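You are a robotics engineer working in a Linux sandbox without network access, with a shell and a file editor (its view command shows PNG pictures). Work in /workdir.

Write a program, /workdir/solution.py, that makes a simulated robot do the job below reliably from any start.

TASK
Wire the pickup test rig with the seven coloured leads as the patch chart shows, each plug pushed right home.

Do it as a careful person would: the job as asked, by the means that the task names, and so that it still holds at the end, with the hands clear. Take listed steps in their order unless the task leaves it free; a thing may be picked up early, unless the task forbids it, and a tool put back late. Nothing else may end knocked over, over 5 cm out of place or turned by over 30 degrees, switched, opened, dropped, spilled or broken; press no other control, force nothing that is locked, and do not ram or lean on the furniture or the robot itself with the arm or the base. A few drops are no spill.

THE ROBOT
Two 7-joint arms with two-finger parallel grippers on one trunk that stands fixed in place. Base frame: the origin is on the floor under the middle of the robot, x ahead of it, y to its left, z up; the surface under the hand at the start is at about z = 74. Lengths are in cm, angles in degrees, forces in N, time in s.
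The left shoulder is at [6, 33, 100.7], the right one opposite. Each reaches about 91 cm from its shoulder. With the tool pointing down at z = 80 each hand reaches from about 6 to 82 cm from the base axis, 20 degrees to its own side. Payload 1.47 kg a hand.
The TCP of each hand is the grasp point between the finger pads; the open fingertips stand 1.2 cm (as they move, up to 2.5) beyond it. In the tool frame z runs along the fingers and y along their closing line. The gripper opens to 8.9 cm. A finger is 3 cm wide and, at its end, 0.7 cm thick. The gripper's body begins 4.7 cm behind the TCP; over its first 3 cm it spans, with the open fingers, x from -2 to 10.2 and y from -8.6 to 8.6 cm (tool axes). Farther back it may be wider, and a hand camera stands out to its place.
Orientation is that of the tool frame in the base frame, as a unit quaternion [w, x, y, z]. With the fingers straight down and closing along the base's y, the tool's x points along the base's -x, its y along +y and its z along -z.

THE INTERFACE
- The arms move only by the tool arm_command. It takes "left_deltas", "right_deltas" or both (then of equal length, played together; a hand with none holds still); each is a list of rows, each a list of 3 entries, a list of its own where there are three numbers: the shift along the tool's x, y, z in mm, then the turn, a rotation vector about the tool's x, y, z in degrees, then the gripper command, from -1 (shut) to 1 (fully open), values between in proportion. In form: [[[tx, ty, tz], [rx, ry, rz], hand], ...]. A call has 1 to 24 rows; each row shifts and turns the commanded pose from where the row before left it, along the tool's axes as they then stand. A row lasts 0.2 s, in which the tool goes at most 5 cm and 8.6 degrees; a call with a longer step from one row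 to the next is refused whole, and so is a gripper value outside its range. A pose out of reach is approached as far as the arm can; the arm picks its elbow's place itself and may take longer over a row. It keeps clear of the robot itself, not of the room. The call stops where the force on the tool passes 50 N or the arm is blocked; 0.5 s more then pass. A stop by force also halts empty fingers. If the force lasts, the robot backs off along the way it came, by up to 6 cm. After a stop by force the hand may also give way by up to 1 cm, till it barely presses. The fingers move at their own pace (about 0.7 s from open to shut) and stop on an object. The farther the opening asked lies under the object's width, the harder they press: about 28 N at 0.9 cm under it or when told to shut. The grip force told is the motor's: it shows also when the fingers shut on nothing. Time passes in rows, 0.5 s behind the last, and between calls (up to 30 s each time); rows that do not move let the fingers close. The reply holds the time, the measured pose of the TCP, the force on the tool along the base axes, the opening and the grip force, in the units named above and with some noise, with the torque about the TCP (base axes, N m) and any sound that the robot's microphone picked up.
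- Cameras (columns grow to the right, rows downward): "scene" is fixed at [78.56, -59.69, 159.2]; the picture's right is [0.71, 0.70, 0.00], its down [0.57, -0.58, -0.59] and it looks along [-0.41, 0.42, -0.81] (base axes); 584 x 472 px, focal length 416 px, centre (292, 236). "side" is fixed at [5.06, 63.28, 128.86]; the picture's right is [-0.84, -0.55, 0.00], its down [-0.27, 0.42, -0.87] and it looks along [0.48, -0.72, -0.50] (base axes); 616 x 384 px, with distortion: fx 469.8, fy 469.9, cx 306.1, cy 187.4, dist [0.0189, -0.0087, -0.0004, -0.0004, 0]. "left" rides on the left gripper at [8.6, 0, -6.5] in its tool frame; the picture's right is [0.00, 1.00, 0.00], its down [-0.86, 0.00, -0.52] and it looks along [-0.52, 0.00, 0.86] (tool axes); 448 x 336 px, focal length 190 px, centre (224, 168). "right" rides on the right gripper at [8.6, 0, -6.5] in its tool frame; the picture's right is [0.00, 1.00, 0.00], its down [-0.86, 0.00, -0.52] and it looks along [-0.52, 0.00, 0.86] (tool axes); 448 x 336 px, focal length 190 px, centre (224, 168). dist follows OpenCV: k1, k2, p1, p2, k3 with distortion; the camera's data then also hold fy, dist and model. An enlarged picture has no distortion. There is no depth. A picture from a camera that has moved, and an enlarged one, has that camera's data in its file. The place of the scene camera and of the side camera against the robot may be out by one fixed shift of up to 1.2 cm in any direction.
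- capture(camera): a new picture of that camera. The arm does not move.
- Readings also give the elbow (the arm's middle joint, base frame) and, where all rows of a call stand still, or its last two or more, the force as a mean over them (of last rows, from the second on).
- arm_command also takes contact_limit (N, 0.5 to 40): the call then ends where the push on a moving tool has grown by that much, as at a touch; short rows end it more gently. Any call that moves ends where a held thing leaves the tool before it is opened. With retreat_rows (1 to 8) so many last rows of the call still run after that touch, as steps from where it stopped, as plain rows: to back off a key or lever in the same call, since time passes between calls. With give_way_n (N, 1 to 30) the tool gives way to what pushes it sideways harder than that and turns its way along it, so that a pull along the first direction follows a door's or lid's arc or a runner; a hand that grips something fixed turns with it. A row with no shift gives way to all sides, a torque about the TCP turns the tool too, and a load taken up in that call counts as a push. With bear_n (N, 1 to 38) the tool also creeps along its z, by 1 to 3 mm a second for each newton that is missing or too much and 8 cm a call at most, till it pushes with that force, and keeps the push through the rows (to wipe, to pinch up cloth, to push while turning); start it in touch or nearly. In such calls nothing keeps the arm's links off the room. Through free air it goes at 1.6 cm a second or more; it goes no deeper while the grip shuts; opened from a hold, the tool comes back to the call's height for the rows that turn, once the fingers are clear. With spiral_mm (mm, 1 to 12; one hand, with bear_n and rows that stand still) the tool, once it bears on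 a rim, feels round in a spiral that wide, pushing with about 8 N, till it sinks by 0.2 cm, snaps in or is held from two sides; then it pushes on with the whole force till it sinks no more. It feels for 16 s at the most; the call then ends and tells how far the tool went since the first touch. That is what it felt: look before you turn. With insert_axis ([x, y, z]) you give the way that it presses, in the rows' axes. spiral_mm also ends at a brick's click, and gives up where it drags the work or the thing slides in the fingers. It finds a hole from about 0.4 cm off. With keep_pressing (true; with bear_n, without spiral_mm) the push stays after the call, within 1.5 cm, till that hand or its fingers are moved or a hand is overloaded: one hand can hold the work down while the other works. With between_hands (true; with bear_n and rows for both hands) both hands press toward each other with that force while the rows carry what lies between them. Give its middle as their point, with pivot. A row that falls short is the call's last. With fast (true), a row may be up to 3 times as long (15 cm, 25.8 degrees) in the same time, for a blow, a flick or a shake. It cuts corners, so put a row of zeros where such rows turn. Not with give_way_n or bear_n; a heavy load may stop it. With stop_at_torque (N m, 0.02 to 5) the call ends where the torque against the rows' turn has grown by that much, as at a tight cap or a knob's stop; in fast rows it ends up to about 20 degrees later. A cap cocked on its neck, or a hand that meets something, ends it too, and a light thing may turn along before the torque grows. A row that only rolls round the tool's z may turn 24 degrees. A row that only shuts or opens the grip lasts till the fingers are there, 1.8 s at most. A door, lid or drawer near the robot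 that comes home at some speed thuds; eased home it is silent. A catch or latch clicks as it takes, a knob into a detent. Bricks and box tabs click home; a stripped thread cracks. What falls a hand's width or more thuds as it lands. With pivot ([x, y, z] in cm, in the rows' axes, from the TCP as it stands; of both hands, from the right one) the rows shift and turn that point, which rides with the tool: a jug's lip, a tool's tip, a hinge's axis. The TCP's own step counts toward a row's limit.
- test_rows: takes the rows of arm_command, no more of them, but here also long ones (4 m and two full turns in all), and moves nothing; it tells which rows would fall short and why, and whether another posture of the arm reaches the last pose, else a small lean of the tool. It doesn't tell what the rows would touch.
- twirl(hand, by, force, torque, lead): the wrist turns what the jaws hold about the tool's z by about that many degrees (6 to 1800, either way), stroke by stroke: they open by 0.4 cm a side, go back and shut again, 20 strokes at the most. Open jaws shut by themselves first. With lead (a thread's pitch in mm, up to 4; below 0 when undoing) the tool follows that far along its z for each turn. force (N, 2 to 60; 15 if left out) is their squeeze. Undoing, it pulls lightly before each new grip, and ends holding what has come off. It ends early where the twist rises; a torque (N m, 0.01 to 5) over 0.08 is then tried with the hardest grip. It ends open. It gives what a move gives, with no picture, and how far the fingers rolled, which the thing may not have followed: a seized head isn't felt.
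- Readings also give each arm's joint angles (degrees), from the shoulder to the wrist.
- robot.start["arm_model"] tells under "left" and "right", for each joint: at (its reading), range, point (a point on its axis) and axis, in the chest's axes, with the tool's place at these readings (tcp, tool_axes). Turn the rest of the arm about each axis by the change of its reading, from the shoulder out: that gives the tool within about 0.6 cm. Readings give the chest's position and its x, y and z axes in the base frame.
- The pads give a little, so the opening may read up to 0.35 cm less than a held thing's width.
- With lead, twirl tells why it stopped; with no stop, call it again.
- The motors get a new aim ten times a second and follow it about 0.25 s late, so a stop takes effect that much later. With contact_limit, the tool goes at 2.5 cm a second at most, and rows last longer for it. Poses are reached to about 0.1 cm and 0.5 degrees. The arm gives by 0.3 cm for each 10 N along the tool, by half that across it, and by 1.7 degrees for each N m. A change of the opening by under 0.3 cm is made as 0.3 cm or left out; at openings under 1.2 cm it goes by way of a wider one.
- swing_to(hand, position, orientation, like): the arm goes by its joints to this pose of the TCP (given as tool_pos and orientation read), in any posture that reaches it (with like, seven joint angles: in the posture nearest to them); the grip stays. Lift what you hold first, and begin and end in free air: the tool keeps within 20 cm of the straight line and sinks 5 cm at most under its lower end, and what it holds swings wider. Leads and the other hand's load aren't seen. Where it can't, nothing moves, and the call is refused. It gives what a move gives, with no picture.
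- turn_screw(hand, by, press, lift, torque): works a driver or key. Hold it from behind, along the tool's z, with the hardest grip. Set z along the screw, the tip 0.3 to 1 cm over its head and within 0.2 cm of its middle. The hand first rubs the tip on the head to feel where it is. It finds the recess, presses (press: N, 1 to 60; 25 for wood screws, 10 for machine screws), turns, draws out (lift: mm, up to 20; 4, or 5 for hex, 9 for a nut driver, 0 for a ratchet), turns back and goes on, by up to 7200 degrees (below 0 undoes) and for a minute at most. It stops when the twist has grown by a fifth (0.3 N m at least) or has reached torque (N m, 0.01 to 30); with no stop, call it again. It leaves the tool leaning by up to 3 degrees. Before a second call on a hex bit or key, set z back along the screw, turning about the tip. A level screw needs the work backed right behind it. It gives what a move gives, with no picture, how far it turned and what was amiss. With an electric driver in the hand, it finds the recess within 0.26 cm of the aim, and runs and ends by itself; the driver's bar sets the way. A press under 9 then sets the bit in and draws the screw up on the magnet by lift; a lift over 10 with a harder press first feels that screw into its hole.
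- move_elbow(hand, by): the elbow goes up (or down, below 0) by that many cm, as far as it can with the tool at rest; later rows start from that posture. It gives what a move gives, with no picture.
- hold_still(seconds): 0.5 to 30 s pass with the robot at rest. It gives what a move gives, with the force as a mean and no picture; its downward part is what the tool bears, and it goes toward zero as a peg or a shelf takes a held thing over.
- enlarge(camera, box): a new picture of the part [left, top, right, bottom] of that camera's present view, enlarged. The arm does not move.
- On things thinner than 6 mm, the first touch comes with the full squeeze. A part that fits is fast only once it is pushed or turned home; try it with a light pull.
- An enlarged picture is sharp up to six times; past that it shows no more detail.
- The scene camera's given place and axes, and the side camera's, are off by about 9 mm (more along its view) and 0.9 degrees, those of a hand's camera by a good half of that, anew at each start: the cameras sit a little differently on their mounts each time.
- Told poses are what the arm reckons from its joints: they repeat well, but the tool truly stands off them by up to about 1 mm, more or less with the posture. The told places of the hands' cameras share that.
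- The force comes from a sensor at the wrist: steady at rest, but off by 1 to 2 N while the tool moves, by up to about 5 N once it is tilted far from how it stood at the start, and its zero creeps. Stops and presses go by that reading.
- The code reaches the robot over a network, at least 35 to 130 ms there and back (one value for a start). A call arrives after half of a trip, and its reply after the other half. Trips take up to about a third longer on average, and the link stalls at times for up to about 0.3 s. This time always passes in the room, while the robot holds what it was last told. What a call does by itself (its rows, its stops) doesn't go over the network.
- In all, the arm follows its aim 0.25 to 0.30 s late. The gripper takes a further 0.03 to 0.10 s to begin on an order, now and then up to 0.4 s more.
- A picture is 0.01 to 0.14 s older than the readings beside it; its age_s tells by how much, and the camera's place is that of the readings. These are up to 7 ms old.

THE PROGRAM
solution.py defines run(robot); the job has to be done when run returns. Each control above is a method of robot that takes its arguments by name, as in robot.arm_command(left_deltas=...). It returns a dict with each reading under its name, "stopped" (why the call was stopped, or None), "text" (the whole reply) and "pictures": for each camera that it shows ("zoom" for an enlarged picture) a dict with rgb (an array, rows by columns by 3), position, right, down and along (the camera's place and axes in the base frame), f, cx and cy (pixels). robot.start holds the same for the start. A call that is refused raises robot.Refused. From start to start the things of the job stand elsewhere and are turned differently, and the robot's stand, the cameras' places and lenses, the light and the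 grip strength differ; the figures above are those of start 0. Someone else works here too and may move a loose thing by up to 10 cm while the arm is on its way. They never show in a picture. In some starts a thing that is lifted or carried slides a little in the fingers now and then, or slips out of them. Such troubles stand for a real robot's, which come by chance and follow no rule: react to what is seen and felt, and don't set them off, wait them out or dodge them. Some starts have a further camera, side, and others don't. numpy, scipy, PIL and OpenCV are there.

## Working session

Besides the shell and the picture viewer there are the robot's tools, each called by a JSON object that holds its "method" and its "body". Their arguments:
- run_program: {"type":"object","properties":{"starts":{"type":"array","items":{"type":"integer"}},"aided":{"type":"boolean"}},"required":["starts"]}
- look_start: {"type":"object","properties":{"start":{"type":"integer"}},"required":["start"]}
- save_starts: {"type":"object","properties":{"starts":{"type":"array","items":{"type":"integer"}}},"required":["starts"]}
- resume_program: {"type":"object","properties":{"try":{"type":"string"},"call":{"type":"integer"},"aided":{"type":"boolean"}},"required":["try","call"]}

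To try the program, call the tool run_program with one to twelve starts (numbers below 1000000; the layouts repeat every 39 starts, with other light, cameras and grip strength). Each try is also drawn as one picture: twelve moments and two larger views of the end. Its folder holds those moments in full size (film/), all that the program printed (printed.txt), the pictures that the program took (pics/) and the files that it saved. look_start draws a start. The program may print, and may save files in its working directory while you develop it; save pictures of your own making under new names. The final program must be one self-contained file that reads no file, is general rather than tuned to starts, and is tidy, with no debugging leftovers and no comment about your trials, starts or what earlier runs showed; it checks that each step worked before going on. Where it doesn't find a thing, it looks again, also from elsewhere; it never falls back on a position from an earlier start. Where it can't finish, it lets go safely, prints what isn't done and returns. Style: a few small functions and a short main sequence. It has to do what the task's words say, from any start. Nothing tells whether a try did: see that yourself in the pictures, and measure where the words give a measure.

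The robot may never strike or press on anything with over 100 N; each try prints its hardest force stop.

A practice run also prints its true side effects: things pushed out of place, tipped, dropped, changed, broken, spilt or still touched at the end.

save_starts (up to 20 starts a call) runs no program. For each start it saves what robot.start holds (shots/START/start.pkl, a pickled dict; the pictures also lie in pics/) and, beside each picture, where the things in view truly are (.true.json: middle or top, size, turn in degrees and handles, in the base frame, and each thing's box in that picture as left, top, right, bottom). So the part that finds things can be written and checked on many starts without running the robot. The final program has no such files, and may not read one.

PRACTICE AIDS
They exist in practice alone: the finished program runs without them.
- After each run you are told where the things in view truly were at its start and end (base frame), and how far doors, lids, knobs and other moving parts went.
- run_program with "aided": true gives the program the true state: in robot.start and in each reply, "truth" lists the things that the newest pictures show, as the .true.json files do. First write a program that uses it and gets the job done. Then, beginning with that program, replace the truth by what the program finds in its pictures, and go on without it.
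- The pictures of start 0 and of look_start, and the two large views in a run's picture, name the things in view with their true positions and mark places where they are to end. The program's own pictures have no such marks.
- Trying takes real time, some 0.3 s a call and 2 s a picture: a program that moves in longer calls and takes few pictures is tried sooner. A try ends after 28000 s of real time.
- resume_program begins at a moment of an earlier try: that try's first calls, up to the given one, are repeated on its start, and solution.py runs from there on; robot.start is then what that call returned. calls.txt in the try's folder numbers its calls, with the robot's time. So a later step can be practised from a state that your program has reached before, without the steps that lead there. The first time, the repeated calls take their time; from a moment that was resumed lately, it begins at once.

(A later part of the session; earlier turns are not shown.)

```bash
cd /workdir; ls runs | tail -12; wc -l src/*.py; for s in 78 114 110; do echo "=== $s"; grep -v "^.*   base" runs/055_start$s/log.txt | cut -c1-170 | head -120; done
```

```text
054_start74
054_start75
054_start76
054_start77
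055_start110
055_start114
055_start78
055_start79
055_start80
055_start81
055_start82
055_start83
  274 src/a_core.py
  107 src/b_rig.py
   47 src/c_chart.py
  140 src/c_plugs.py
  104 src/d_hold.py
   78 src/d_look.py
  170 src/e_take.py
   99 src/e_work.py
  235 src/f_plug.py
   55 src/y_debug.py
   30 src/z_collect.py
   39 src/z_fault.py
   75 src/z_main.py
   17 src/z_r1.py
   17 src/z_r2.py
   20 src/z_r3.py
   22 src/z_t1.py
   18 src/z_t2.py
   42 src/z_t3.py
   24 src/z_t4.py
   36 src/z_t5.py
   27 src/z_t6.py
 1676 total
=== 78
PLAN {'red': ('sight_rim', 2), 'blue': ('bring', 2), 'green': ('feel_for_socket', 2)}
   chart [ 25.6  -17.73   3.31] 0.2 0.31
[42.95  3.78 77.86] [ 0.24  0.04 -0.27] [ 0.26  0.03 -0.29]
== red 3 A 08:32:11
SAVED 71.4
   found red 0.07 [41.66 15.95 74.65] [ 1.   -0.04 -0.02]
   found red 0.07 [40.88 11.97 74.62] [ 0.99 -0.11 -0.03]
   found green 0.18 [39.32 21.46 74.67] [ 0.92  0.39 -0.02]
   found green 0.19 [38.16 24.31 74.65] [ 0.94  0.34 -0.03]
   found white 0.14 [51.77 29.44 74.82] [-0.99  0.14  0.04]
   found white 0.15 [51.2  25.31 74.8 ] [-0.99  0.14  0.04]
   found red 0.07 [41.63 15.95 74.66] [ 1.   -0.04  0.02]
   found red 0.07 [40.85 11.97 74.68] [ 0.99 -0.11 -0.01]
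 pick left -0.2 [-1.34 12.16 -3.14] [ 1.   -0.04  0.  ] [1. 0. 0.] [-0. -0. -1.]
   refit 0.07 [-0.01 -0.03 -0.12] [ 0.  0. -0.]
   joints right [-31. -21.   1.] [  4. -18.  37.]
   found red 0.1 [33.93 -3.39 80.2 ] [ 0.03  0.09 -1.  ]
 hangs right [ 0.49 -0.91 -0.14] [ 0.03  0.09 -1.  ] 90 0 [-36. -15.  59.]
   marks [ 1.4  -1.33  4.35] [0.89 0.85 0.96 0.41]
   hold right [-0.12 -0.   -0.01 -0.04]
   joints left [22. -7. 16.] [-32. -38.  59.]
   found red 0.08 [33.78  2.22 80.7 ] [-0.09 -0.03 -1.  ]
 hangs left [ 0.32 -0.3   0.36] [-0.09 -0.03 -1.  ] 90 0 [ 9. -8. 17.]
   marks [ 1.47 -1.25  4.53] [0.92 0.85 0.94 0.35]
   hold left [-0.   -0.04 -0.03 -0.17]
   marks [ 1.38 -1.35  4.33] [0.82 0.8  0.76 0.27]
   hold right [-0.14 -0.   -0.01 -0.04]
   ring 2 [-0.14 -0.09 -0.  ] 0.05 [0.03 0.01 0.  ]
   probes 1 [[-0.14,0.11,-1.04]]
   push 15 -0.77 [-0.1 -1.6 13.3] 1.39 
   push 19 -0.98 [0.7 0.9 9.9] 1.39 
   last 17 -0.21 [ 0.4  0.1 16.6] 1.39 snap
   tip right A -90 [-0.09  0.11 -3.  ] [-14.  34.  50. 124.  37.  16.  83.]
   marks [ 1.5  -1.23  4.5 ] [0.96 0.84 0.66 0.2 ]
   hold left [ 0.   -0.05 -0.01 -0.08]
FAULT sight_rim left
   ring 2 [ 0.13 -0.08 -0.  ] -0.08 [-0.05 -0.   -0.  ]
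   off [ 0.23 -0.42  1.22] None [ 22.2  15.   30.7 125.8 116.1  -0.5  52.6] [ 16.    25.99 127.81]
   probes 2 [[0.15,0.14,-0.2],[-0.14,0.01,-1.22]]
   push 15 -2.47 [-0.9 -1.4 13.9] 0.0 
   last 17 0.0 [-1.2 -1.7 16.7] 0.0 
   stuck 3.6479573946139396 0.00433845959658745
   retry 
SETBACK the left hand missed the red plug [array([ 55.,  18.,  -4., 127., 122.,   9.,  51.]), array([-29., -21.,   0., 114.,  -0.,  87., -29.])] [array(2.67), array(2.67)
   pull [ 2.5  1.5 -9.4] 1.39 None
   pull [ 2.7  2.6 -9. ] 1.39 None
   pull [ 0.2  2.2 -3. ] 1.39 None
   pull [-0.6  0.3  0. ] 1.39 pop
   joints left [-29. -21.  -0.] [ 34. -14.  12.]
SETBACK the red plug does not hang free [array([-43., -18.,  65., 128.,  34.,  70.,  55.]), array([ 34., -14.,  12., 117.,   3.,  77., 135.])] [array(8.87), array(1.39)]
   joints left [-28. -21.  -1.] [ 33. -14.  13.]
SETBACK the red plug does not hang free [array([-43., -18.,  65., 128.,  35.,  70.,  54.]), array([ 33., -14.,  13., 117.,   3.,  77., 135.])] [array(8.87), array(1.39)]
   found purple 0.11 [56.9  12.65 74.66] [-0.94  0.35  0.02]
   found purple 0.12 [58.37 16.56 74.65] [-0.94  0.35  0.04]
   found blue 0.1 [ 35.06 -34.98  74.82] [0.84 0.55 0.02]
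   found blue 0.11 [ 32.78 -31.5   74.83] [0.83 0.55 0.02]
   found orange 0.09 [ 46.98 -48.59  74.82] [ 1.   -0.08 -0.03]
   found orange 0.09 [ 46.63 -52.72  74.86] [ 0.99 -0.11 -0.03]
   found red 0.27 [ 40.15 -50.73  75.38] [-0.35  0.92  0.18]
   found yellow 0.07 [ 62.54 -45.51  74.76] [-1.    0.02  0.04]
   found yellow 0.08 [ 62.62 -41.34  74.78] [-1.    0.02  0.05]
   found red 0.27 [ 40.11 -50.76  75.33] [-0.39  0.91  0.12]
 pick right -0.6 [ -2.75 -54.54  -2.53] [-0.39  0.91  0.12] [ 0.94  0.   -0.34] [ 0.09 -0.21 -0.97]
   refit 0.26 [-0.03 -0.09 -0.02] [ 0.   -0.01 -0.  ]
   joints left [-28. -21.  -1.] [-46. -49.  58.]
   found red 0.06 [35.77  0.77 82.13] [ 0.22  0.44 -0.87]
 hangs left [ 2.32 -1.75  1.8 ] [ 0.22  0.44 -0.87] 90 0 [-35. -15.  59.]
   marks [ 1.4  -1.38  4.38] [0.93 0.74 0.66 0.12]
   hold left [-0.13 -0.19 -0.02 -0.26]
   joints right [-44. -35.  78.] [-31. -37.  59.]
   found red 0.12 [36.83 -0.01 82.04] [-0.34  0.44 -0.83]
 hangs right [3.39 2.48 1.71] [-0.34  0.44 -0.83] 110 0 [-54. -29.  72.]
   marks [ 1.45 -1.33  4.42] [0.8  0.82 0.69 0.19]
   hold right [-0.12 -0.13 -0.02 -0.2 ]
   marks [ 1.38 -1.35  4.33] [0.79 0.79 0.82 0.34]
   hold right [-0.14 -0.   -0.01 -0.04]
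   ring 2 [-0.02 -0.09 -0.  ] -0.03 [-0.01 -0.01  0.  ]
   probes 1 [[-0.08,0.08,-0.89]]
   push 15 -0.17 [ 0.3 -0.4 15. ] 1.36 
   push 19 -0.03 [ 0.1 -0.8 18.3] 1.36 
   push 23 -0.79 [ 3.5  0.7 10.3] 1.36 
   push 27 -1.12 [-0.7 -0.5 27.9] 1.36 snap
   last 17 0.0 [ 0.9 -0.4 16.7] 1.36 snap
   tip right A -90 [ 0.1   0.06 -2.99] [-113.  -31.  140.  118.   84.   51.   59.]
   marks [ 1.4  -1.33  4.38] [0.97 0.86 0.7  0.24]
   hold left [-0.09 -0.05 -0.01 -0.08]
   ring 2 [ 0.13 -0.08  0.  ] -0.05 [-0.03 -0.01 -0.  ]
   probes 1 [[-0.17,0.05,-1.07]]
   push 15 -0.95 [-1.7 -1.4 14.5] 1.39 
   push 19 -1.05 [-1.5 -1.5 20. ] 1.39 snap
   last 17 0.0 [-0.7 -2.1 18.2] 1.39 snap
   tip left 3 120 [-0.17  0.02 -3.06] [ -7.  35.  60. 141.  36. -26. 118.]
== blue 1 B 08:42:56
SAVED 895.7
   found blue 0.09 [ 32.76 -31.55  74.79] [0.83 0.55 0.05]
   found blue 0.09 [ 35.03 -35.01  74.79] [0.83 0.55 0.01]
 pick right -0.2 [ -7.85 -38.8   -3.14] [0.83 0.55 0.  ] [1. 0. 0.] [-0.  0. -1.]
   refit 0.08 [-0.02 -0.01 -0.08] [-0. -0. -0.]
FAULT bring right
   joints left [-29. -21.  -1.] [-36. -39.  58.]
SETBACK the blue plug does not hang free [array([-43., -18.,  65., 128.,  35.,  70.,  54.]), array([-36., -38.,  58., 109.,  32.,  93., 108.])] [array(8.87), array(0.)]
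   found blue 0.11 [ 28.27 -36.71  74.85] [ 0.2  -0.98  0.03]
   found blue 0.11 [ 33.91 -34.67  74.84] [ 0.13 -0.99 -0.02]
   found blue 0.09 [ 33.88 -34.72  74.86] [ 0.13 -0.99 -0.01]
   found blue 0.09 [ 28.27 -36.74  74.87] [ 0.2  -0.98 -0.03]
 pick right -0.2 [-14.61 -40.54  -3.14] [ 0.21 -0.98 -0.  ] [1. 0. 0.] [-0. -0. -1.]
   refit 0.06 [-0.    0.   -0.14] [ 0. -0. -0.]
   joints left [-28. -21.  -1.] [-24. -29.  55.]
   found blue 0.09 [34.03  3.67 80.35] [ 0.05  0.2  -0.98]
 hangs left [0.58 1.16 0.01] [ 0.05  0.2  -0.98] 90 0 [-35. -14.  58.]
   marks [ 1.17 -1.4   4.  ] [0.86 0.68 0.93 0.39]
   hold left [-0.19  0.34  0.03  0.49]
   joints right [-4. -8. 42.] [-31. -36.  60.]
   found blue 0.11 [33.38 -2.54 80.84] [-0.12 -0.04 -0.99]
 hangs right [-0.06 -0.05  0.5 ] [-0.12 -0.04 -0.99] 90 0 [-18. -10.  44.]
   marks [ 1.53 -1.25  4.53] [0.9  0.75 0.92 0.39]
   hold right [-0.05 -0.13 -0.02 -0.2 ]
   marks [ 1.47 -1.25  4.45] [0.91 0.74 0.89 0.48]
   hold right [-0.04  0.01 -0.02 -0.07]
   ring 1 [-0.15 -0.05 -0.  ] -0.0 [0. 0. 0.]
=== 114
PLAN {'orange': ('dangle', 1), 'green': ('sight_rim', 1), 'white': ('feel_for_socket', 1)}
   chart [ 26.08 -11.94   3.53] 0.13 0.26
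[58.1   8.53 77.86] [ 0.21  0.04 -0.25] [ 0.23  0.03 -0.27]
== red 3 A 08:32:36
SAVED 74.8
   found red 0.07 [56.55 22.09 74.65] [ 0.99  0.13 -0.03]
   found red 0.08 [57.13 17.94 74.63] [0.99 0.13 0.  ]
   found green 0.16 [45.7  28.65 74.67] [0.82 0.56 0.08]
   found green 0.17 [48.04 25.2  74.64] [ 0.83  0.56 -0.01]
   found white 0.17 [70.2  26.12 74.79] [-0.99 -0.11 -0.  ]
   found white 0.19 [69.71 30.26 74.8 ] [-0.99 -0.1   0.03]
   found purple 0.18 [70.03 17.74 74.68] [-0.98  0.18  0.06]
   found red 0.06 [57.11 17.95 74.63] [ 0.99  0.13 -0.01]
   found red 0.06 [56.54 22.1  74.66] [ 0.99  0.13 -0.03]
 pick left -0.2 [-1.56 13.58 -3.14] [ 0.99  0.13 -0.  ] [1. 0. 0.] [-0.  0. -1.]
   refit 0.08 [-0.   -0.   -0.02] [-0.   -0.01 -0.  ]
   joints right [-29. -21.  -1.] [-4. 12. 44.]
   found red 0.09 [49.29 -3.76 80.08] [ 0.04  0.09 -0.99]
 hangs right [ 0.69 -1.26 -0.25] [ 0.04  0.09 -0.99] 90 0 [-20.  25.  48.]
   marks [ 1.42 -1.3   4.35] [0.83 0.86 0.96 0.38]
   hold right [-0.06 -0.01  0.01  0.04]
   joints left [-12.  18.  39.] [-21.  17.  66.]
   found red 0.07 [48.81  2.18 80.41] [-0.1  -0.01 -0.99]
 hangs left [ 0.22 -0.32  0.08] [-0.1  -0.01 -0.99] 90 0 [-14.  23.  40.]
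   marks [ 1.3 -1.4  4.3] [0.89 0.84 0.92 0.43]
   hold left [-0.12  0.07 -0.01  0.02]
   marks [ 1.42 -1.28  4.35] [0.91 0.83 0.96 0.4 ]
   hold right [-0.03  0.06  0.01  0.1 ]
   ring 2 [-0.13  0.02 -0.  ] -0.02 [-0.01  0.01  0.  ]
   probes 3 [[-0.05,-0.01,-0.25],[-0.28,0.07,-0.04],[0.03,-0.02,-1.03]]
   push 15 -0.88 [-1.8  0.  13.5] 1.4 
   push 19 -1.09 [-2.8 -0.9 18.2] 1.4 snap
   last 17 0.0 [-0.6  0.6 17.3] 1.4 snap
   tip right A -90 [ 0.05  0.   -2.98] [ -1.  56.  41.  84.   9.  32. 102.]
   marks [ 1.3  -1.38  4.3 ] [0.94 0.87 0.67 0.24]
   hold left [-0.11  0.13  0.01  0.18]
   ring 2 [0.34 0.02 0.  ] -0.04 [-0.02 -0.02 -0.  ]
   probes 1 [[-0.18,-0.04,-1.19]]
   push 15 -0.75 [-1.2  1.2 14.2] 1.37 
   push 19 -1.12 [ 2.  -0.3  9.3] 1.37 snap
   last 17 -0.02 [ 0.6  0.4 14.7] 1.37 snap
   tip left 3 120 [-0.12 -0.06 -3.09] [ -7.  38.  44. 120.  37.  -3. 105.]
== blue 1 B 08:35:49
SAVED 315.3
   found blue 0.1 [ 49.87 -35.79  74.86] [ 0.98 -0.2  -0.01]
   found blue 0.1 [ 50.71 -31.72  74.83] [ 0.98 -0.2   0.02]
   found orange 0.09 [ 61.36 -46.81  74.82] [ 0.99 -0.14 -0.05]
   found blue 0.09 [ 50.73 -31.73  74.86] [ 0.98 -0.2   0.01]
   found blue 0.1 [ 49.9  -35.81  74.86] [ 0.98 -0.2   0.04]
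 pick right -0.2 [ -7.37 -40.26  -3.14] [ 0.98 -0.2   0.  ] [1. 0. 0.] [-0. -0. -1.]
   refit 0.07 [ 0.    0.01 -0.12] [-0.   -0.01 -0.  ]
   joints left [-28. -21.  -1.] [-6. 13. 47.]
   found blue 0.14 [47.99  3.36 79.75] [-0.04 -0.07 -1.  ]
 hangs left [-0.6   0.86 -0.59] [-0.04 -0.07 -1.  ] 90 0 [-20.  25.  47.]
   marks [ 1.28 -1.43  4.2 ] [0.89 0.87 0.98 0.4 ]
   hold left [-0.16  0.06  0.02  0.13]
   joints right [-16.  19.  42.] [-20.  16.  65.]
   best only 0.63
   found blue 0.1 [48.62 -2.29 80.72] [ 0.1   0.   -0.99]
 hangs right [0.02 0.21 0.39] [ 0.1   0.   -0.99] 90 0 [-22.  26.  50.]
   marks [ 1.5  -1.28  4.45] [0.92 0.77 0.93 0.37]
   hold right [-0.04 -0.15  0.01 -0.09]
   marks [ 1.53 -1.23  4.48] [0.84 0.74 0.92 0.35]
   hold right [ 0.01 -0.08  0.01 -0.05]
   ring 2 [-0.1   0.02  0.  ] 0.0 [ 0.   -0.02 -0.  ]
   probes 1 [[-0.14,-0.03,-0.97]]
   push 15 -0.96 [-2.5  0.1 14.3] 1.4 
   push 19 -1.1 [-4.  -1.8 17.8] 1.4 snap
   last 17 0.0 [-1.   0.2 17.7] 1.4 snap
   tip right B -90 [-0.1  -0.02 -3.  ] [-10.  55.  45.  91.   6.  31. 100.]
   caught right [-1.7  2.1 -2.6] [ 0.04  0.07 -1.3 ] stopped in row 8 (right hand):
   marks [ 1.28 -1.43  4.17] [0.93 0.87 0.73 0.26]
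   hold left [-0.16  0.06  0.02  0.15]
   ring 2 [ 0.33  0.02 -0.  ] -0.0 [-0.   -0.03  0.  ]
   probes 1 [[-0.11,-0.07,-1.14]]
   push 15 -0.92 [-0.8  2.2 14.5] 1.4 
   push 19 -1.03 [-0.8  0.9 17. ] 1.4 snap
   last 17 0.0 [-1.3  1.2 17.4] 1.4 snap
   tip left 1 120 [-0.1  -0.07 -3.1 ] [-28.  35.  54. 128.  43.   1.  89.]
== yellow 5 C 08:39:08
SAVED 599.0
   found yellow 0.06 [ 75.16 -34.87  74.77] [-0.79 -0.61  0.03]
   found yellow 0.07 [ 77.68 -38.17  74.77] [-0.79 -0.61  0.04]
   found yellow 0.05 [ 75.08 -34.96  74.69] [-0.8  -0.6   0.08]
   found yellow 0.06 [ 77.6  -38.25  74.69] [-0.8  -0.6   0.06]
 pick right -0.2 [ 16.98 -43.49  -3.14] [-0.8 -0.6  0. ] [1. 0. 0.] [-0.  0. -1.]
   refit 0.03 [-0.    0.01 -0.28] [ 0.   -0.01 -0.  ]
   joints left [-29. -21.  -0.] [14. 10. 24.]
   found yellow 0.09 [48.86  3.23 80.34] [ 0.05 -0.09 -0.99]
 hangs left [0.27 0.73 0.01] [ 0.05 -0.09 -0.99] 90 0 [-20.  26.  48.]
   marks [ 1.25 -1.43  4.28] [0.89 0.89 0.93 0.41]
   hold left [-0.14  0.15 -0.03  0.04]
   joints right [ 4. 16. 22.] [-21.  18.  67.]
   found yellow 0.07 [48.95 -2.47 81.25] [-0.11  0.02 -0.99]
 hangs right [0.35 0.03 0.92] [-0.11  0.02 -0.99] 90 0 [ 2. 20. 21.]
   marks [ 1.4  -1.33  4.35] [0.88 0.84 0.79 0.36]
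   hold right [-0.08 -0.    0.    0.01]
   marks [ 1.4  -1.3   4.33] [0.8  0.81 0.76 0.22]
   hold right [-0.06  0.06  0.01  0.1 ]
   ring 2 [-0.16 -0.01 -0.  ] 0.05 [0.03 0.05 0.  ]
   probes 1 [[-0.05,-0.02,-1.1]]
   push 15 -0.86 [-1.3 -0.4 13.4] 1.4 
   push 19 -1.1 [-3.  -1.6 18.5] 1.4 snap
   last 17 -0.01 [-1.5  0.2 16.6] 1.4 snap
   tip right C -90 [-0.07  0.05 -3.06] [-0. 44. 25. 93. 36. 39. 78.]
   marks [ 1.25 -1.45  4.23] [0.94 0.89 0.95 0.36]
   hold left [-0.17  0.07 -0.    0.06]
   ring 1 [ 0.32 -0.    0.  ] -0.0 [0. 0. 0.]
   probes 1 [[-0.21,-0.05,-1.06]]
   push 15 -0.8 [-2.4  1.3 13.8] 1.4 
   push 19 -1.25 [-2.1  2.2 17.4] 1.4 snap
   last 17 -0.01 [-0.4  1.2 17.3] 1.4 snap
   tip left 5 120 [-0.18 -0.05 -3.11] [ 12.  42.  32. 110.  16.  -4. 133.]
== green 2 D 08:42:04
SAVED 869.5
   found green 0.13 [45.69 28.66 74.64] [0.82 0.57 0.02]
   found green 0.14 [48.04 25.22 74.65] [ 0.83  0.56 -0.03]
 pick left -0.2 [-10.06  16.69  -3.14] [ 0.83  0.56 -0.  ] [1. 0. 0.] [-0.  0. -1.]
   refit 0.13 [ 0.01 -0.02 -0.16] [-0.  0. -0.]
   joints right [-28. -21.  -1.] [-8. 14. 50.]
=== 110
PLAN {'orange': ('dangle', 1), 'white': ('dangle', 2), 'blue': ('catch', 2)}
   chart [ 33.02 -22.54   3.31] 0.21 0.27
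[53.2  13.82 77.84] [ 0.2   0.05 -0.25] [ 0.35  0.01 -0.36]
== red 3 A 08:32:34
SAVED 74.4
   found red 0.07 [40.23 18.05 74.67] [0.95 0.32 0.05]
   found red 0.08 [41.52 14.06 74.66] [0.95 0.31 0.07]
   found green 0.18 [46.11 30.45 74.66] [ 0.99  0.17 -0.01]
   found green 0.19 [45.42 34.58 74.66] [ 0.99  0.16 -0.02]
   found red 0.07 [40.43 18.14 74.77] [0.95 0.32 0.02]
   found red 0.08 [41.74 14.17 74.76] [0.95 0.31 0.02]
 pick left -0.2 [-11.46   0.38  -3.14] [0.95 0.31 0.  ] [1. 0. 0.] [-0.  0. -1.]
   refit 0.06 [ 0.01  0.06 -0.25] [ 0.    0.01 -0.  ]
   joints right [-28. -21.  -1.] [ 4.  1. 35.]
   found red 0.09 [43.32 -3.3  80.06] [-0.02  0.08 -1.  ]
 hangs right [-0.41 -0.78 -0.25] [-0.02  0.08 -1.  ] 90 0 [-26.  15.  52.]
   marks [ 1.35 -1.35  4.28] [0.85 0.9  0.96 0.39]
   hold right [-0.1   0.03  0.02  0.11]
   joints left [ 7.  8. 22.] [-62. -31.  81.]
   found red 0.07 [43.49  1.98 80.76] [ 0.08 -0.01 -1.  ]
 hangs left [-0.23 -0.5   0.44] [ 0.08 -0.01 -1.  ] 90 0 [-0. 11. 23.]
   marks [ 1.38 -1.38  4.35] [0.92 0.79 0.97 0.39]
   hold left [-0.16 -0.08 -0.01 -0.12]
   marks [ 1.38 -1.33  4.3 ] [0.84 0.88 0.93 0.45]
   hold right [-0.08  0.03  0.02  0.1 ]
   ring 2 [ 0.01 -0.03  0.  ] 0.0 [ 0.   -0.01 -0.  ]
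   probes 1 [[-0.06,-0.12,-1.07]]
   push 15 -0.91 [-1.9  0.  13. ] 1.4 
   push 19 -1.1 [-3.  -0.4 17.7] 1.4 snap
   last 17 0.0 [-1.4  0.6 17.1] 1.4 snap
   tip right A -90 [-0.1  -0.04 -3.06] [  2.  54.  43.  91.   8.  23. 107.]
   marks [ 1.33 -1.38  4.3 ] [0.96 0.85 0.58 0.21]
   hold left [-0.17  0.04  0.01  0.07]
   ring 1 [-0.08  0.2  -0.  ] -0.0 [0. 0. 0.]
   probes 1 [[-0.11,0.05,-0.91]]
   push 15 -0.97 [-2.4  0.6 11.3] 1.4 
   push 19 -1.11 [-2.8  1.5 17.8] 1.4 snap
   last 17 -0.01 [-0.8  1.  16.6] 1.4 snap
   tip left 3 120 [-0.08  0.01 -2.97] [  2.  23.  32. 125. 101.   8.  49.]
== blue 1 B 08:35:48
SAVED 317.1
   found white 0.13 [71.06 34.51 74.84] [-1.    0.02  0.02]
   found white 0.14 [70.98 30.35 74.81] [-1.    0.02  0.01]
   found purple 0.12 [71.57 22.6  74.68] [-0.99  0.11  0.04]
   found purple 0.12 [72.04 26.76 74.68] [-0.99  0.12  0.04]
   found blue 0.11 [ 47.73 -30.89  74.72] [ 0.94 -0.33  0.01]
   found blue 0.12 [ 49.11 -26.94  74.72] [ 0.95 -0.32  0.03]
   found orange 0.1 [ 51.44 -37.02  74.67] [ 1.    0.02 -0.03]
   found orange 0.1 [ 51.55 -41.2   74.69] [ 1.    0.02 -0.04]
   found blue 0.09 [ 47.76 -30.92  74.67] [ 0.94 -0.33 -0.01]
   found blue 0.1 [ 49.13 -26.96  74.67] [ 0.95 -0.32  0.02]
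 pick right -0.2 [ -4.15 -40.77  -3.14] [ 0.95 -0.32  0.  ] [1. 0. 0.] [-0. -0. -1.]
   refit 0.09 [ 0.    0.   -0.14] [ 0.01  0.01 -0.  ]
   joints left [-30. -21.   0.] [ 6.  1. 32.]
   found blue 0.15 [43.31  3.38 79.79] [-0.03 -0.09 -1.  ]
 hangs left [-0.41  0.9  -0.52] [-0.03 -0.09 -1.  ] 90 0 [-31.  18.  58.]
   marks [ 1.33 -1.38  4.3 ] [0.93 0.84 0.99 0.42]
   hold left [-0.15  0.06 -0.02 -0.01]
FAULT catch left
   joints right [ 9.  8. 20.] [-93.  -1. 131.]
   best only 0.44
SETBACK the blue plug does not hang free [array([-93.,  -1., 131., 101.,   1.,  78., 128.]), array([ -4.,  11.,  27., 109.,  12.,  66.,  68.])] [array(0.), array(8.83)]
   found blue 0.09 [43.15 -0.48 74.82] [ 0.64 -0.77  0.02]
 pick right -0.2 [-10.08 -14.27  -3.14] [ 0.64 -0.77  0.  ] [1. 0. 0.] [-0. -0. -1.]
   refit 0.1 [ 0.04 -0.06 -0.11] [-0.  0. -0.]
   off [-0.66  0.26 -1.06] stopped in row 15 (right hand): the held thing left the tool; the commanded pose is now the measured one [26.6  4.1 15.8 90.4 -1.3 85.9 92.5] [
SETBACK the right hand did not get there: stopped in row 15 (right hand): the held thing left the tool; the commanded pose is now the measured one [array([-31., -21.,   2
   found yellow 0.07 [ 67.63 -34.07  74.71] [-0.82  0.57  0.03]
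   found yellow 0.09 [ 70.05 -30.66  74.68] [-0.82  0.57  0.05]
SETBACK the blue lead is not in sight [array([-31., -21.,   1., 114.,   0.,  87., -30.]), array([   5.,  -35.,  -50.,  151.,   37.,   41., -124.])] [array(8.88), array(8.
SETBACK the blue lead is not in sight [array([-31., -21.,   1., 114.,   0.,  87., -30.]), array([   5.,  -34.,  -50.,  151.,   38.,   41., -124.])] [array(8.83), array(8.
SETBACK the blue lead is not in sight [array([-31., -21.,   1., 114.,   0.,  87., -30.]), array([   5.,  -34.,  -50.,  151.,   38.,   41., -124.])] [array(8.88), array(8.
SETBACK the blue lead is not in sight [array([-31., -21.,   1., 114.,   1.,  86., -30.]), array([   6.,  -35.,  -51.,  151.,   36.,   41., -123.])] [array(8.88), array(8.
== yellow 5 C 08:44:16
SAVED 1349.8
   found yellow 0.07 [ 67.61 -34.06  74.72] [-0.82  0.57  0.04]
   found yellow 0.07 [ 70.   -30.65  74.71] [-0.82  0.58  0.04]
 pick right -0.2 [ 14.31 -47.91  -3.14] [-0.82  0.57  0.  ] [1. 0. 0.] [-0. -0. -1.]
   refit 0.04 [-0.01 -0.01  0.07] [-0. -0. -0.]
   joints left [-29. -21.  -0.] [-10.   2.  49.]
   found yellow 0.09 [43.22  3.14 80.43] [-0.05 -0.09 -0.99]
 hangs left [-0.5   0.66  0.12] [-0.05 -0.09 -0.99] 90 0 [-29.  17.  56.]
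   marks [ 1.4  -1.33  4.35] [0.93 0.9  0.98 0.41]
   hold left [-0.11 -0.01 -0.01 -0.04]
   joints right [-4.  9. 33.] [-64. -35.  80.]
   found yellow 0.07 [44.02 -2.68 81.19] [ 0.12  0.01 -0.99]
 hangs right [ 0.29 -0.16  0.88] [ 0.12  0.01 -0.99] 90 0 [-14.  12.  39.]
   marks [ 1.4  -1.3   4.33] [0.92 0.78 0.96 0.37]
   hold right [-0.05  0.03  0.02  0.1 ]
   marks [ 1.38 -1.3   4.28] [0.85 0.9  0.84 0.33]
   hold right [-0.06  0.1   0.02  0.19]
   ring 2 [ 0.02 -0.05  0.  ] -0.08 [-0.05  0.01 -0.  ]
   probes 7 [[-0.06,-0.02,-0.1],[-0.3,-0.0,0.03],[0.06,-0.04,-0.2],[0.12,0.2,-0.0],[0.1,-0.13,-0.39],[0.26,-0.05,-0.09],[0.08,-0.13,-1.05]]
   push 15 -0.84 [-1.1 -0.8 15.2] 1.4 
   push 19 -1.09 [-2.7 -1.7 18.8] 1.4 snap
   last 17 -0.01 [-1.1  0.2 16.5] 1.4 snap
   tip right C -90 [ 0.09 -0.08 -2.98] [ -7.  44.  39. 102.  26.  27.  88.]
   marks [ 1.38 -1.35  4.35] [0.93 0.9  0.84 0.23]
   hold left [-0.13 -0.01 -0.01 -0.07]
   ring 1 [-0.02  0.21 -0.  ] -0.0 [0. 0. 0.]
   probes 1 [[-0.08,0.02,-1.05]]
   push 15 -0.9 [-1.6  0.4 14.2] 1.4 
   push 19 -1.04 [-1.7  0.  18. ] 1.4 snap
   last 17 0.0 [-0.3 -0.7 17.3] 1.4 snap
   tip left 5 120 [-0.04  0.04 -2.98] [ -1.  36.  43. 126.  22. -12. 126.]
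== green 2 D 08:46:49
SAVED 1597.8
   found green 0.15 [45.43 34.56 74.71] [ 0.99  0.17 -0.02]
   found green 0.15 [46.13 30.43 74.72] [0.99 0.16 0.03]
 pick left -0.2 [-7.03 16.63 -3.14] [0.99 0.16 0.  ] [1. 0. 0.] [-0.  0. -1.]
   refit 0.33 [-0.    0.03 -0.15] [ 0. -0. -0.]
   joints right [-29. -21.  -0.] [-5.  1. 44.]
   found green 0.11 [43.36 -3.35 79.91] [-0.05  0.1  -0.99]
 hangs right [-0.37 -0.83 -0.41] [-0.05  0.1  -0.99] 90 0 [-28.  16.  55.]
   marks [ 1.38 -1.33  4.38] [0.88 0.9  0.97 0.42]
   hold right [-0.06  0.04 -0.01 -0.  ]
   joints left [-0.  9. 29.] [-64. -34.  80.]
   found green 0.11 [43.48  2.07 80.57] [ 0.11  0.02 -0.99]
 hangs left [-0.24 -0.41  0.25] [ 0.11  0.02 -0.99] 90 0 [-11.  12.  35.]
   marks [ 1.47 -1.33  4.33] [0.93 0.76 0.98 0.41]
```

```bash
cd /workdir; cat src/a_core.py src/b_rig.py
```

```text
"""Wire the pickup test rig as its patch chart shows.

Lengths are in cm and angles in degrees, in the robot's base frame unless said otherwise.
"""
from collections import namedtuple
from contextlib import suppress
from itertools import combinations, islice, product

import cv2
import numpy as np
from scipy import ndimage
from scipy.optimize import least_squares, linear_sum_assignment
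from scipy.spatial.transform import Rotation

UP = np.array([0.0, 0.0, 1.0])
LENS = np.array([8.6, 0.0, -6.5])                   # a hand camera in its tool frame
LENS_AXES = np.array([[0, 1, 0], [-0.8556, 0, -0.5176], [-0.5176, 0, 0.8556]]).T
FULL_OPENING = 8.87
SHOULDER, PARKED = (6, 33, 100.7), (38, 51, 111)    # for the left arm; the right one's are opposite
WRIST = 24.7                                        # how far it lies behind the TCP
WORK_HEIGHT = 74.0
CRUISE = 94                                         # the fingertips clear the cords from here up


class Setback(Exception):
    """A step did not work; the caller looks again and tries anew."""


# ---------------------------------------------------------------- geometry

def unit(v):
    v = np.asarray(v, float)
    return v / np.linalg.norm(v, axis=-1, keepdims=True)


def heading(angle):
    return np.array([np.cos(np.radians(angle)), np.sin(np.radians(angle)), 0.0])


def bearing(v):
    return np.degrees(np.arctan2(v[1], v[0]))


def turn(axis, angle):
    return Rotation.from_rotvec(np.asarray(axis, float) * np.radians(angle)).as_matrix()


def frame(z, x):
    """The axes with this z whose x lies nearest to the given x."""
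    z = unit(z)
    x = unit(x - z * np.dot(x, z))
    return np.stack([x, np.cross(z, x), z], 1)


def wrapped(angle):
    return (angle + 180) % 360 - 180


def tilt_between(a, b):
    """The axis and angle of the shortest turn from one direction to another."""
    normal = np.cross(a, b)
    return normal / (np.linalg.norm(normal) + 1e-12), np.degrees(np.arctan2(np.linalg.norm(normal), a @ b))


def facing(axes):
    """The bearing of a tool's x, were its fingers set straight down."""
    return bearing(turn(*tilt_between(axes[:, 2], -UP)) @ axes[:, 0])


def roll_between(r0, r1):
    """The turn about the tool's z that is left once that axis has tilted the short way."""
    return bearing(((turn(*tilt_between(r0[:, 2], r1[:, 2])) @ r0).T @ r1)[:, 0])


def waypoints(start, goal, extra_roll=0, count=None):
    """Poses from start to goal: the tool's z tilts the short way while it rolls about it."""
    (p0, r0), (p1, r1) = start, goal
    (normal, tilt), roll = tilt_between(r0[:, 2], r1[:, 2]), roll_between(r0, r1) + extra_roll
    n = count or int(np.hypot(tilt, roll) / 65) + 1
    return [(p0 + (p1 - p0) * s, turn(normal, tilt * s) @ r0 @ turn(UP, roll * s)) for s in np.arange(1, n + 1) / n]


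def shifted(pose, shift):
    return pose[0] + shift, pose[1]


def standoff(pose, distance):
    return shifted(pose, -distance * pose[1][:, 2])


# ---------------------------------------------------------------- pictures

class View:
    """A picture with its camera, corrected for how that camera sits on its mount."""

    def __init__(self, picture, mount, tint=None):
        self.picture, self.rgb, self.f, self.tint = picture, picture["rgb"], picture["f"], tint
        axes = np.stack([picture["right"], picture["down"], picture["along"]], 1)
        self.position = picture["position"] + axes @ mount[:3]
        self.axes = axes @ turn(mount[3:], 1)
        self.centre = np.array([picture["cx"], picture["cy"]]) - 0.5

    def project(self, points):
        d = (points - self.position) @ self.axes
        return d[..., :2] / np.maximum(d[..., 2:], 1e-3) * self.f + self.centre

    def rays(self, pixels):
        d = (pixels - self.centre) / self.f
        return unit(np.concatenate([d, np.ones_like(d[..., :1])], -1) @ self.axes.T)

    def sample(self, image, points, border=cv2.BORDER_CONSTANT):
        """The image's values at a two-dimensional array of points; by default 0 outside the picture."""
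        return cv2.remap(image, self.project(points).astype(np.float32), None, cv2.INTER_LINEAR, borderMode=border)


def grid(centre, half, cell):
    """A level lattice of points about centre."""
    xs, ys = (np.arange(-n, n + 1) * cell for n in np.round(np.broadcast_to(half, 2) / cell))
    return centre + np.stack(np.broadcast_arrays(xs[:, None], ys[None, :], 0.0), -1)


def peaks(score, spacing, least):
    top = (score == ndimage.maximum_filter(score, spacing)) & (score > least)
    return sorted(map(tuple, np.argwhere(top)), key=lambda at: -score[at])


# ---------------------------------------------------------------- hands

class Hand:
    def __init__(self, robot, name):
        self.robot, self.name, self.reading = robot, name, robot.start
        self.side, self.other = 1 if name == "left" else -1, None
        self.shoulder = np.multiply(SHOULDER, [1, self.side, 1])
        self.mount, self.tint = np.zeros(6), None
        self.command, self.sounds = 1.0, ""
        self.held, self.deep = None, False          # the plug in the tool frame; whether it was taken deep
        self.misses = [np.array([-0.1, 0, 0])] * 2    # where sockets were felt, from where they were seen

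    def read(self, what):
        return np.array(self.reading[f"{self.name}_{what}"], float)

    @property
    def pose(self):
        return self.read("tool_pos"), Rotation.from_quat(np.roll(self.read("orientation"), -1)).as_matrix()

    def rows(self, goals, roll=0, step=None):
        """Rows through the goals, cut to this step if given; roll is added on the way to the second goal."""
        poses, rows = [self.pose], []
        for i, goal in enumerate(goals):
            poses += waypoints(poses[-1], goal, roll * (i == 1))
        for (p0, r0), (p1, r1) in zip(poses, poses[1:]):
            spin = Rotation.from_matrix(r0.T @ r1).as_rotvec(degrees=True)
            n = int(max(np.linalg.norm(p1 - p0) / step, np.linalg.norm(spin) / min(8, 3 * step))) + 1 if step else 1
            rows += [[((p1 - p0) @ r0 @ turn(spin, k / n) * 10 / n).tolist(), (spin / n).tolist(), self.command]
                     for k in range(n)]
        return rows

    def play(self, rows, others_rows=(), **options):
        """Run the rows; return why the arm stopped early, if it did."""
        for i in range(0, len(rows), 24):
            deltas = {hand.name + "_deltas": r[i:i + 24] for hand, r in ((self, rows), (self.other, others_rows)) if r}
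            self.reading = self.other.reading = self.robot.arm_command(**deltas, **options)
            self.sounds += str(self.reading.get("heard") or "")
            if self.reading["stopped"]:
                return self.reading["stopped"]
        return None

    def rest(self, rows):
        return [[[0, 0, 0], [0, 0, 0], self.command]] * rows

    def reaches(self, goals, roll=0):
        try:
            reply = self.robot.test_rows(**{self.name + "_deltas": self.rows(goals, roll)})
        except self.robot.Refused:
            return False
        return "fall short" not in reply["text"]

    def follow(self, goals, roll=0, step=4.0):
        """Go through the poses in free air; an arm that falls short raises its elbow and goes on."""
        stopped = self.play(self.rows(goals, roll, step) + self.rest(2))
        for again in range(3):
            short = np.linalg.norm(self.pose[0] - goals[-1][0])
            if stopped or short > 1.3: LOG('   off', (self.pose[0] - goals[-1][0]), stopped, self.read('joint angles'), self.read('elbow'))
            if stopped or short > 8 or short < 0.15 and np.trace(self.pose[1].T @ goals[-1][1]) > 2.9997:
                break
            if again and short > 0.5:
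                self.raise_elbow()
            stopped = self.play(self.rows(goals[-1:], step=1) + self.rest(2))
        if stopped or np.linalg.norm(self.pose[0] - goals[-1][0]) > 0.5:
            raise Setback(f"the {self.name} hand did not get there: {stopped or 'out of reach'}")

    def feel(self, goal, force, step=0.2):
        """Creep to a pose; return whether something stopped the hand."""
        return bool(self.play(self.rows([goal], step=step), contact_limit=force))

    def route(self, goal, then=()):
        """(poses, roll) over everything to goal, with the wrist least wound; or None."""
        position, axes = self.pose
        lifted = [shifted(pose, UP * max(0, CRUISE - pose[0][2])) for pose in (self.pose, goal)]
        swing = bearing(goal[0] - self.shoulder) - bearing(position - self.shoulder)
        wound = self.side * self.read("joint angles")[6] - roll_between(axes, goal[1]) - swing
        for roll in sorted((0, 360, -360), key=lambda roll: abs(wound - roll)):
            if abs(wound - roll) < 205 and self.reaches([*lifted, goal, *then], roll):
                return [*lifted, goal], roll
        return None

    def hovering(self, place, azimuth):
        """The tool at a place with its x toward azimuth: fingers down, or outward where the place is far."""
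        out = (place - self.shoulder) * [1, 1, 0]
        lean = np.clip(2.5 * (np.linalg.norm(out) - 58), 0, 35)
        return place, turn(unit(np.cross(out, UP)), lean) @ frame(-UP, heading(azimuth))

    def rise(self, height):
        self.play(self.rows([shifted(self.pose, UP * max(0, height - self.pose[0][2]))], step=3))

    def raise_elbow(self):
        with suppress(self.robot.Refused):
            self.reading = self.robot.move_elbow(hand=self.name, by=15)

    def park(self):
        """Rise, and go to the side in an easy posture."""
        self.rise(PARKED[2] - 3)
        place = np.multiply(PARKED, [1, self.side, 1])
        for _ in range(3):
            with suppress(self.robot.Refused):
                self.reading = self.robot.swing_to(hand=self.name, position=place.tolist(), orientation=[0, 1, 0, 0],
                                                   like=[-30, -20, 0, 114, 0, 87, -30])
                return
            LOG('   swing refused', self.read('joint angles'))
            self.play(self.rows([self.hovering(place, facing(self.pose[1]))], step=3))
            self.raise_elbow()

    def open_to(self, gap):
        self.command, self.deep = 2 * gap / FULL_OPENING - 1, False
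        self.play(self.rest(1))

    @property
    def loaded(self):
        return self.command == -1 and self.read("finger_gap") > 0.15

    @property
    def plug(self):
        position, axes = self.pose
        return Plug(position + axes @ self.held.centre, axes @ self.held.axis)

    def look(self, point, zoom):
        """An enlarged view about a point."""
        p, r = self.pose
        d = ((point - p - r @ LENS) @ r @ LENS_AXES - self.mount[:3]) @ turn(self.mount[3:], 1)
        middle = np.array([224.0, 168.0])
        half = middle / zoom
        at = np.clip(middle + 190 * d[:2] / d[2], half, 2 * middle - half)
        reply = self.robot.enlarge(camera=self.name, box=np.r_[at - half, at + half].tolist())
        return View(reply["pictures"]["zoom"], self.mount, self.tint)

    def look_from(self, point, distance, slant, zoom, azimuths=(0, 45, -45, 90, -90)):
        """A view down at a point, or None if the camera cannot get there."""
        for azimuth in azimuths:
            pose = camera_pose(point, distance, azimuth, slant)
            route = np.linalg.norm(standoff(pose, WRIST)[0] - self.shoulder) > 27 and self.route(pose)
            if route:
                with suppress(Setback):
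                    self.follow(*route)
                    return self.look(point, zoom)
                break
        return None


def camera_pose(target, distance, azimuth=0, slant=(0, 0)):
    """The tool pose whose camera looks down at target; the picture's top is toward azimuth."""
    along = unit([slant[0], slant[1], -1])
    down = frame(along, -heading(azimuth))[:, 0]
    axes = np.stack([np.cross(down, along), down, along], 1) @ LENS_AXES.T
    return target - along * distance - axes @ LENS, Rotation.from_matrix(axes).as_matrix()


# ---------------------------------------------------------------- the rig

# Sockets in the rig's frame: the selector's row, then the pickups' row and the meter.
PITCH, ROW_GAP, RIG_HEIGHT = 5.0, 6.2, 3.83
SOCKETS = {name: (0.0, -PITCH * i, 0.0) for i, name in enumerate(["1", "2", "3", "4", "5", "6", "OUT"])}
SOCKETS.update({name: (ROW_GAP, -PITCH * i, 0.0) for i, name in enumerate("ABCDEF")})
SOCKETS["IN"] = (ROW_GAP, -34.7, 0.0)
SOCKET_PLAN = np.array(list(SOCKETS.values()))
# Its parts as (near, far, right, left, top): selector, board, pickups, meter.
BLOCKS = [(-3.6, 1.7, -32.4, 2.3, 0), (2.9, 16.7, -28.4, 3.3, 0), (9.7, 16.7, -28.4, 3.6, 1.8),
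          (2.2, 12.4, -38.0, -31.2, 0)]


class Rig:
    def __init__(self, x, y, z, yaw):
        self.origin, self.yaw, self.axes = np.array([x, y, z]), yaw, turn(UP, yaw)
        self.table = z - RIG_HEIGHT
        self.seated = {}                            # socket: colour of the plug in it

    def at(self, local):
        return self.origin + np.asarray(local, float) @ self.axes.T

    def local(self, points):
        return (points - self.origin) @ self.axes

    def socket(self, name):
        return self.at(SOCKETS[name])

    def clearance(self, points):
        """How far each point is from the rig and the plugs in it."""
        plugs = [(x - 0.6, x + 0.6, y - 0.6, y + 0.6, 3.6) for x, y, _ in map(SOCKETS.get, self.seated)]
        x, y, z = np.moveaxis(self.local(points), -1, 0)
        return np.min([np.max([near - x, x - far, right - y, y - left, z - top], 0)
                       for near, far, right, left, top in BLOCKS + plugs], 0)


def ring_scores(view, points, cell):
    """How much darker each point is than a socket's ring about it: all round, and on average."""
    image = view.sample(view.rgb[..., 2].astype(np.float32), points)
    n = int(0.7 / cell)
    dx, dy = np.mgrid[-n:n + 1, -n:n + 1] * cell
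    radius, angle = np.hypot(dx, dy), np.arctan2(dy, dx)
    ring = (radius > 0.42) & (radius < 0.62)
    masks = [radius < 0.22] + [ring & (np.cos(angle - k * np.pi / 4) > 0.9) for k in range(8)]
    hole, *sectors = [cv2.filter2D(image, -1, (m / m.sum()).astype(np.float32)) for m in masks]
    mean = np.mean(sectors, 0)
    return (np.min(sectors, 0) - hole) / (mean + 10), mean - hole


def spot_rig(view, top):
    """The rig whose sockets best match the rings in a wide view, or None."""
    cell = 0.1
    points = grid(np.r_[view.position[:2] + [8, 0], top], (30, 45), cell)
    score = ndimage.maximum_filter(np.clip(ring_scores(view, points, cell)[0], 0, 0.3), 7)[::2, ::2]
    points, best = points[::2, ::2], (0, None)
    for yaw in np.arange(-15, 15.1, 1):
        offsets = np.round((SOCKET_PLAN @ turn(UP, yaw).T)[:, :2] / (2 * cell)).astype(int)
        total = cv2.blur(sum(np.roll(score, -o, (0, 1)) for o in offsets) / len(offsets), (3, 3))
        at = np.unravel_index(total.argmax(), total.shape)
        if total[at] > best[0]:
            best = (total[at], Rig(*points[at], yaw))
    return best[1] if best[0] > 0.12 else None


def find_ring(view, expected, reach):
    """The middle of the socket that shows within reach of where it is expected, or None."""
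    cell = 0.04
    points = grid(expected, reach + 0.8, cell)
    pixels = view.project(points[[0, 0, -1, -1], [0, -1, 0, -1]])
    score, contrast = (s[20:-20, 20:-20] for s in ring_scores(view, points, cell))
    a, b = np.unravel_index(score.argmax(), score.shape)
    if score[a, b] < 0.2 or pixels.min() < 0 or np.any(pixels > view.rgb.shape[1::-1]):
        return None
    near = np.hypot(*(np.indices(score.shape) - np.reshape([a, b], (2, 1, 1)))) * cell < 0.25
    weight = np.maximum(contrast - 0.7 * contrast[a, b], 0) * near
    return np.tensordot(weight, points[20:-20, 20:-20], 2) / weight.sum()


def socket_pixels(view, rig, reach):
    """(index, pixel) of each socket that shows and keeps its place among the others."""
    places = rig.at(SOCKET_PLAN)
    rings = [(i, ring) for i, ring in enumerate(find_ring(view, place, reach) for place in places) if ring is not None]
    usual = np.median([ring - places[i] for i, ring in rings] or [0], 0)
    return [(i, view.project(ring)) for i, ring in rings if np.linalg.norm(ring - places[i] - usual) < 0.5 + reach / 4]


def fit_mount(views, rig):
    """The camera's mounting error and the rig's pose that explain several views of the sockets."""
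    x = np.r_[np.zeros(6), rig.origin, rig.yaw]
    for reach in (1.6, 0.4):
        seen = [(v.picture, socket_pixels(View(v.picture, x[:6]), Rig(*x[6:]), reach)) for v in views]
        seen = [(picture, *map(np.array, zip(*found))) for picture, found in seen if len(found) >= 6]
        if len(seen) < 4:
            raise Setback("too few views of the sockets")

        def misfit(x):
            places = Rig(*x[6:]).at(SOCKET_PLAN)
            errors = [View(picture, x[:6]).project(places[index]) - pixels for picture, index, pixels in seen]
            own = [(e - 0.88 * e.mean(0)).ravel() for e in errors]      # the arm's own error shifts a whole view
            return 4 * np.concatenate(own + [0.7 * x[:6], [4 * (x[8] - WORK_HEIGHT - RIG_HEIGHT)]])

        x = least_squares(misfit, x, loss="soft_l1").x
    if np.median(np.abs(misfit(x))) > 3:
        raise Setback("the views of the sockets disagree")
    return x[:6], Rig(*x[6:])
```

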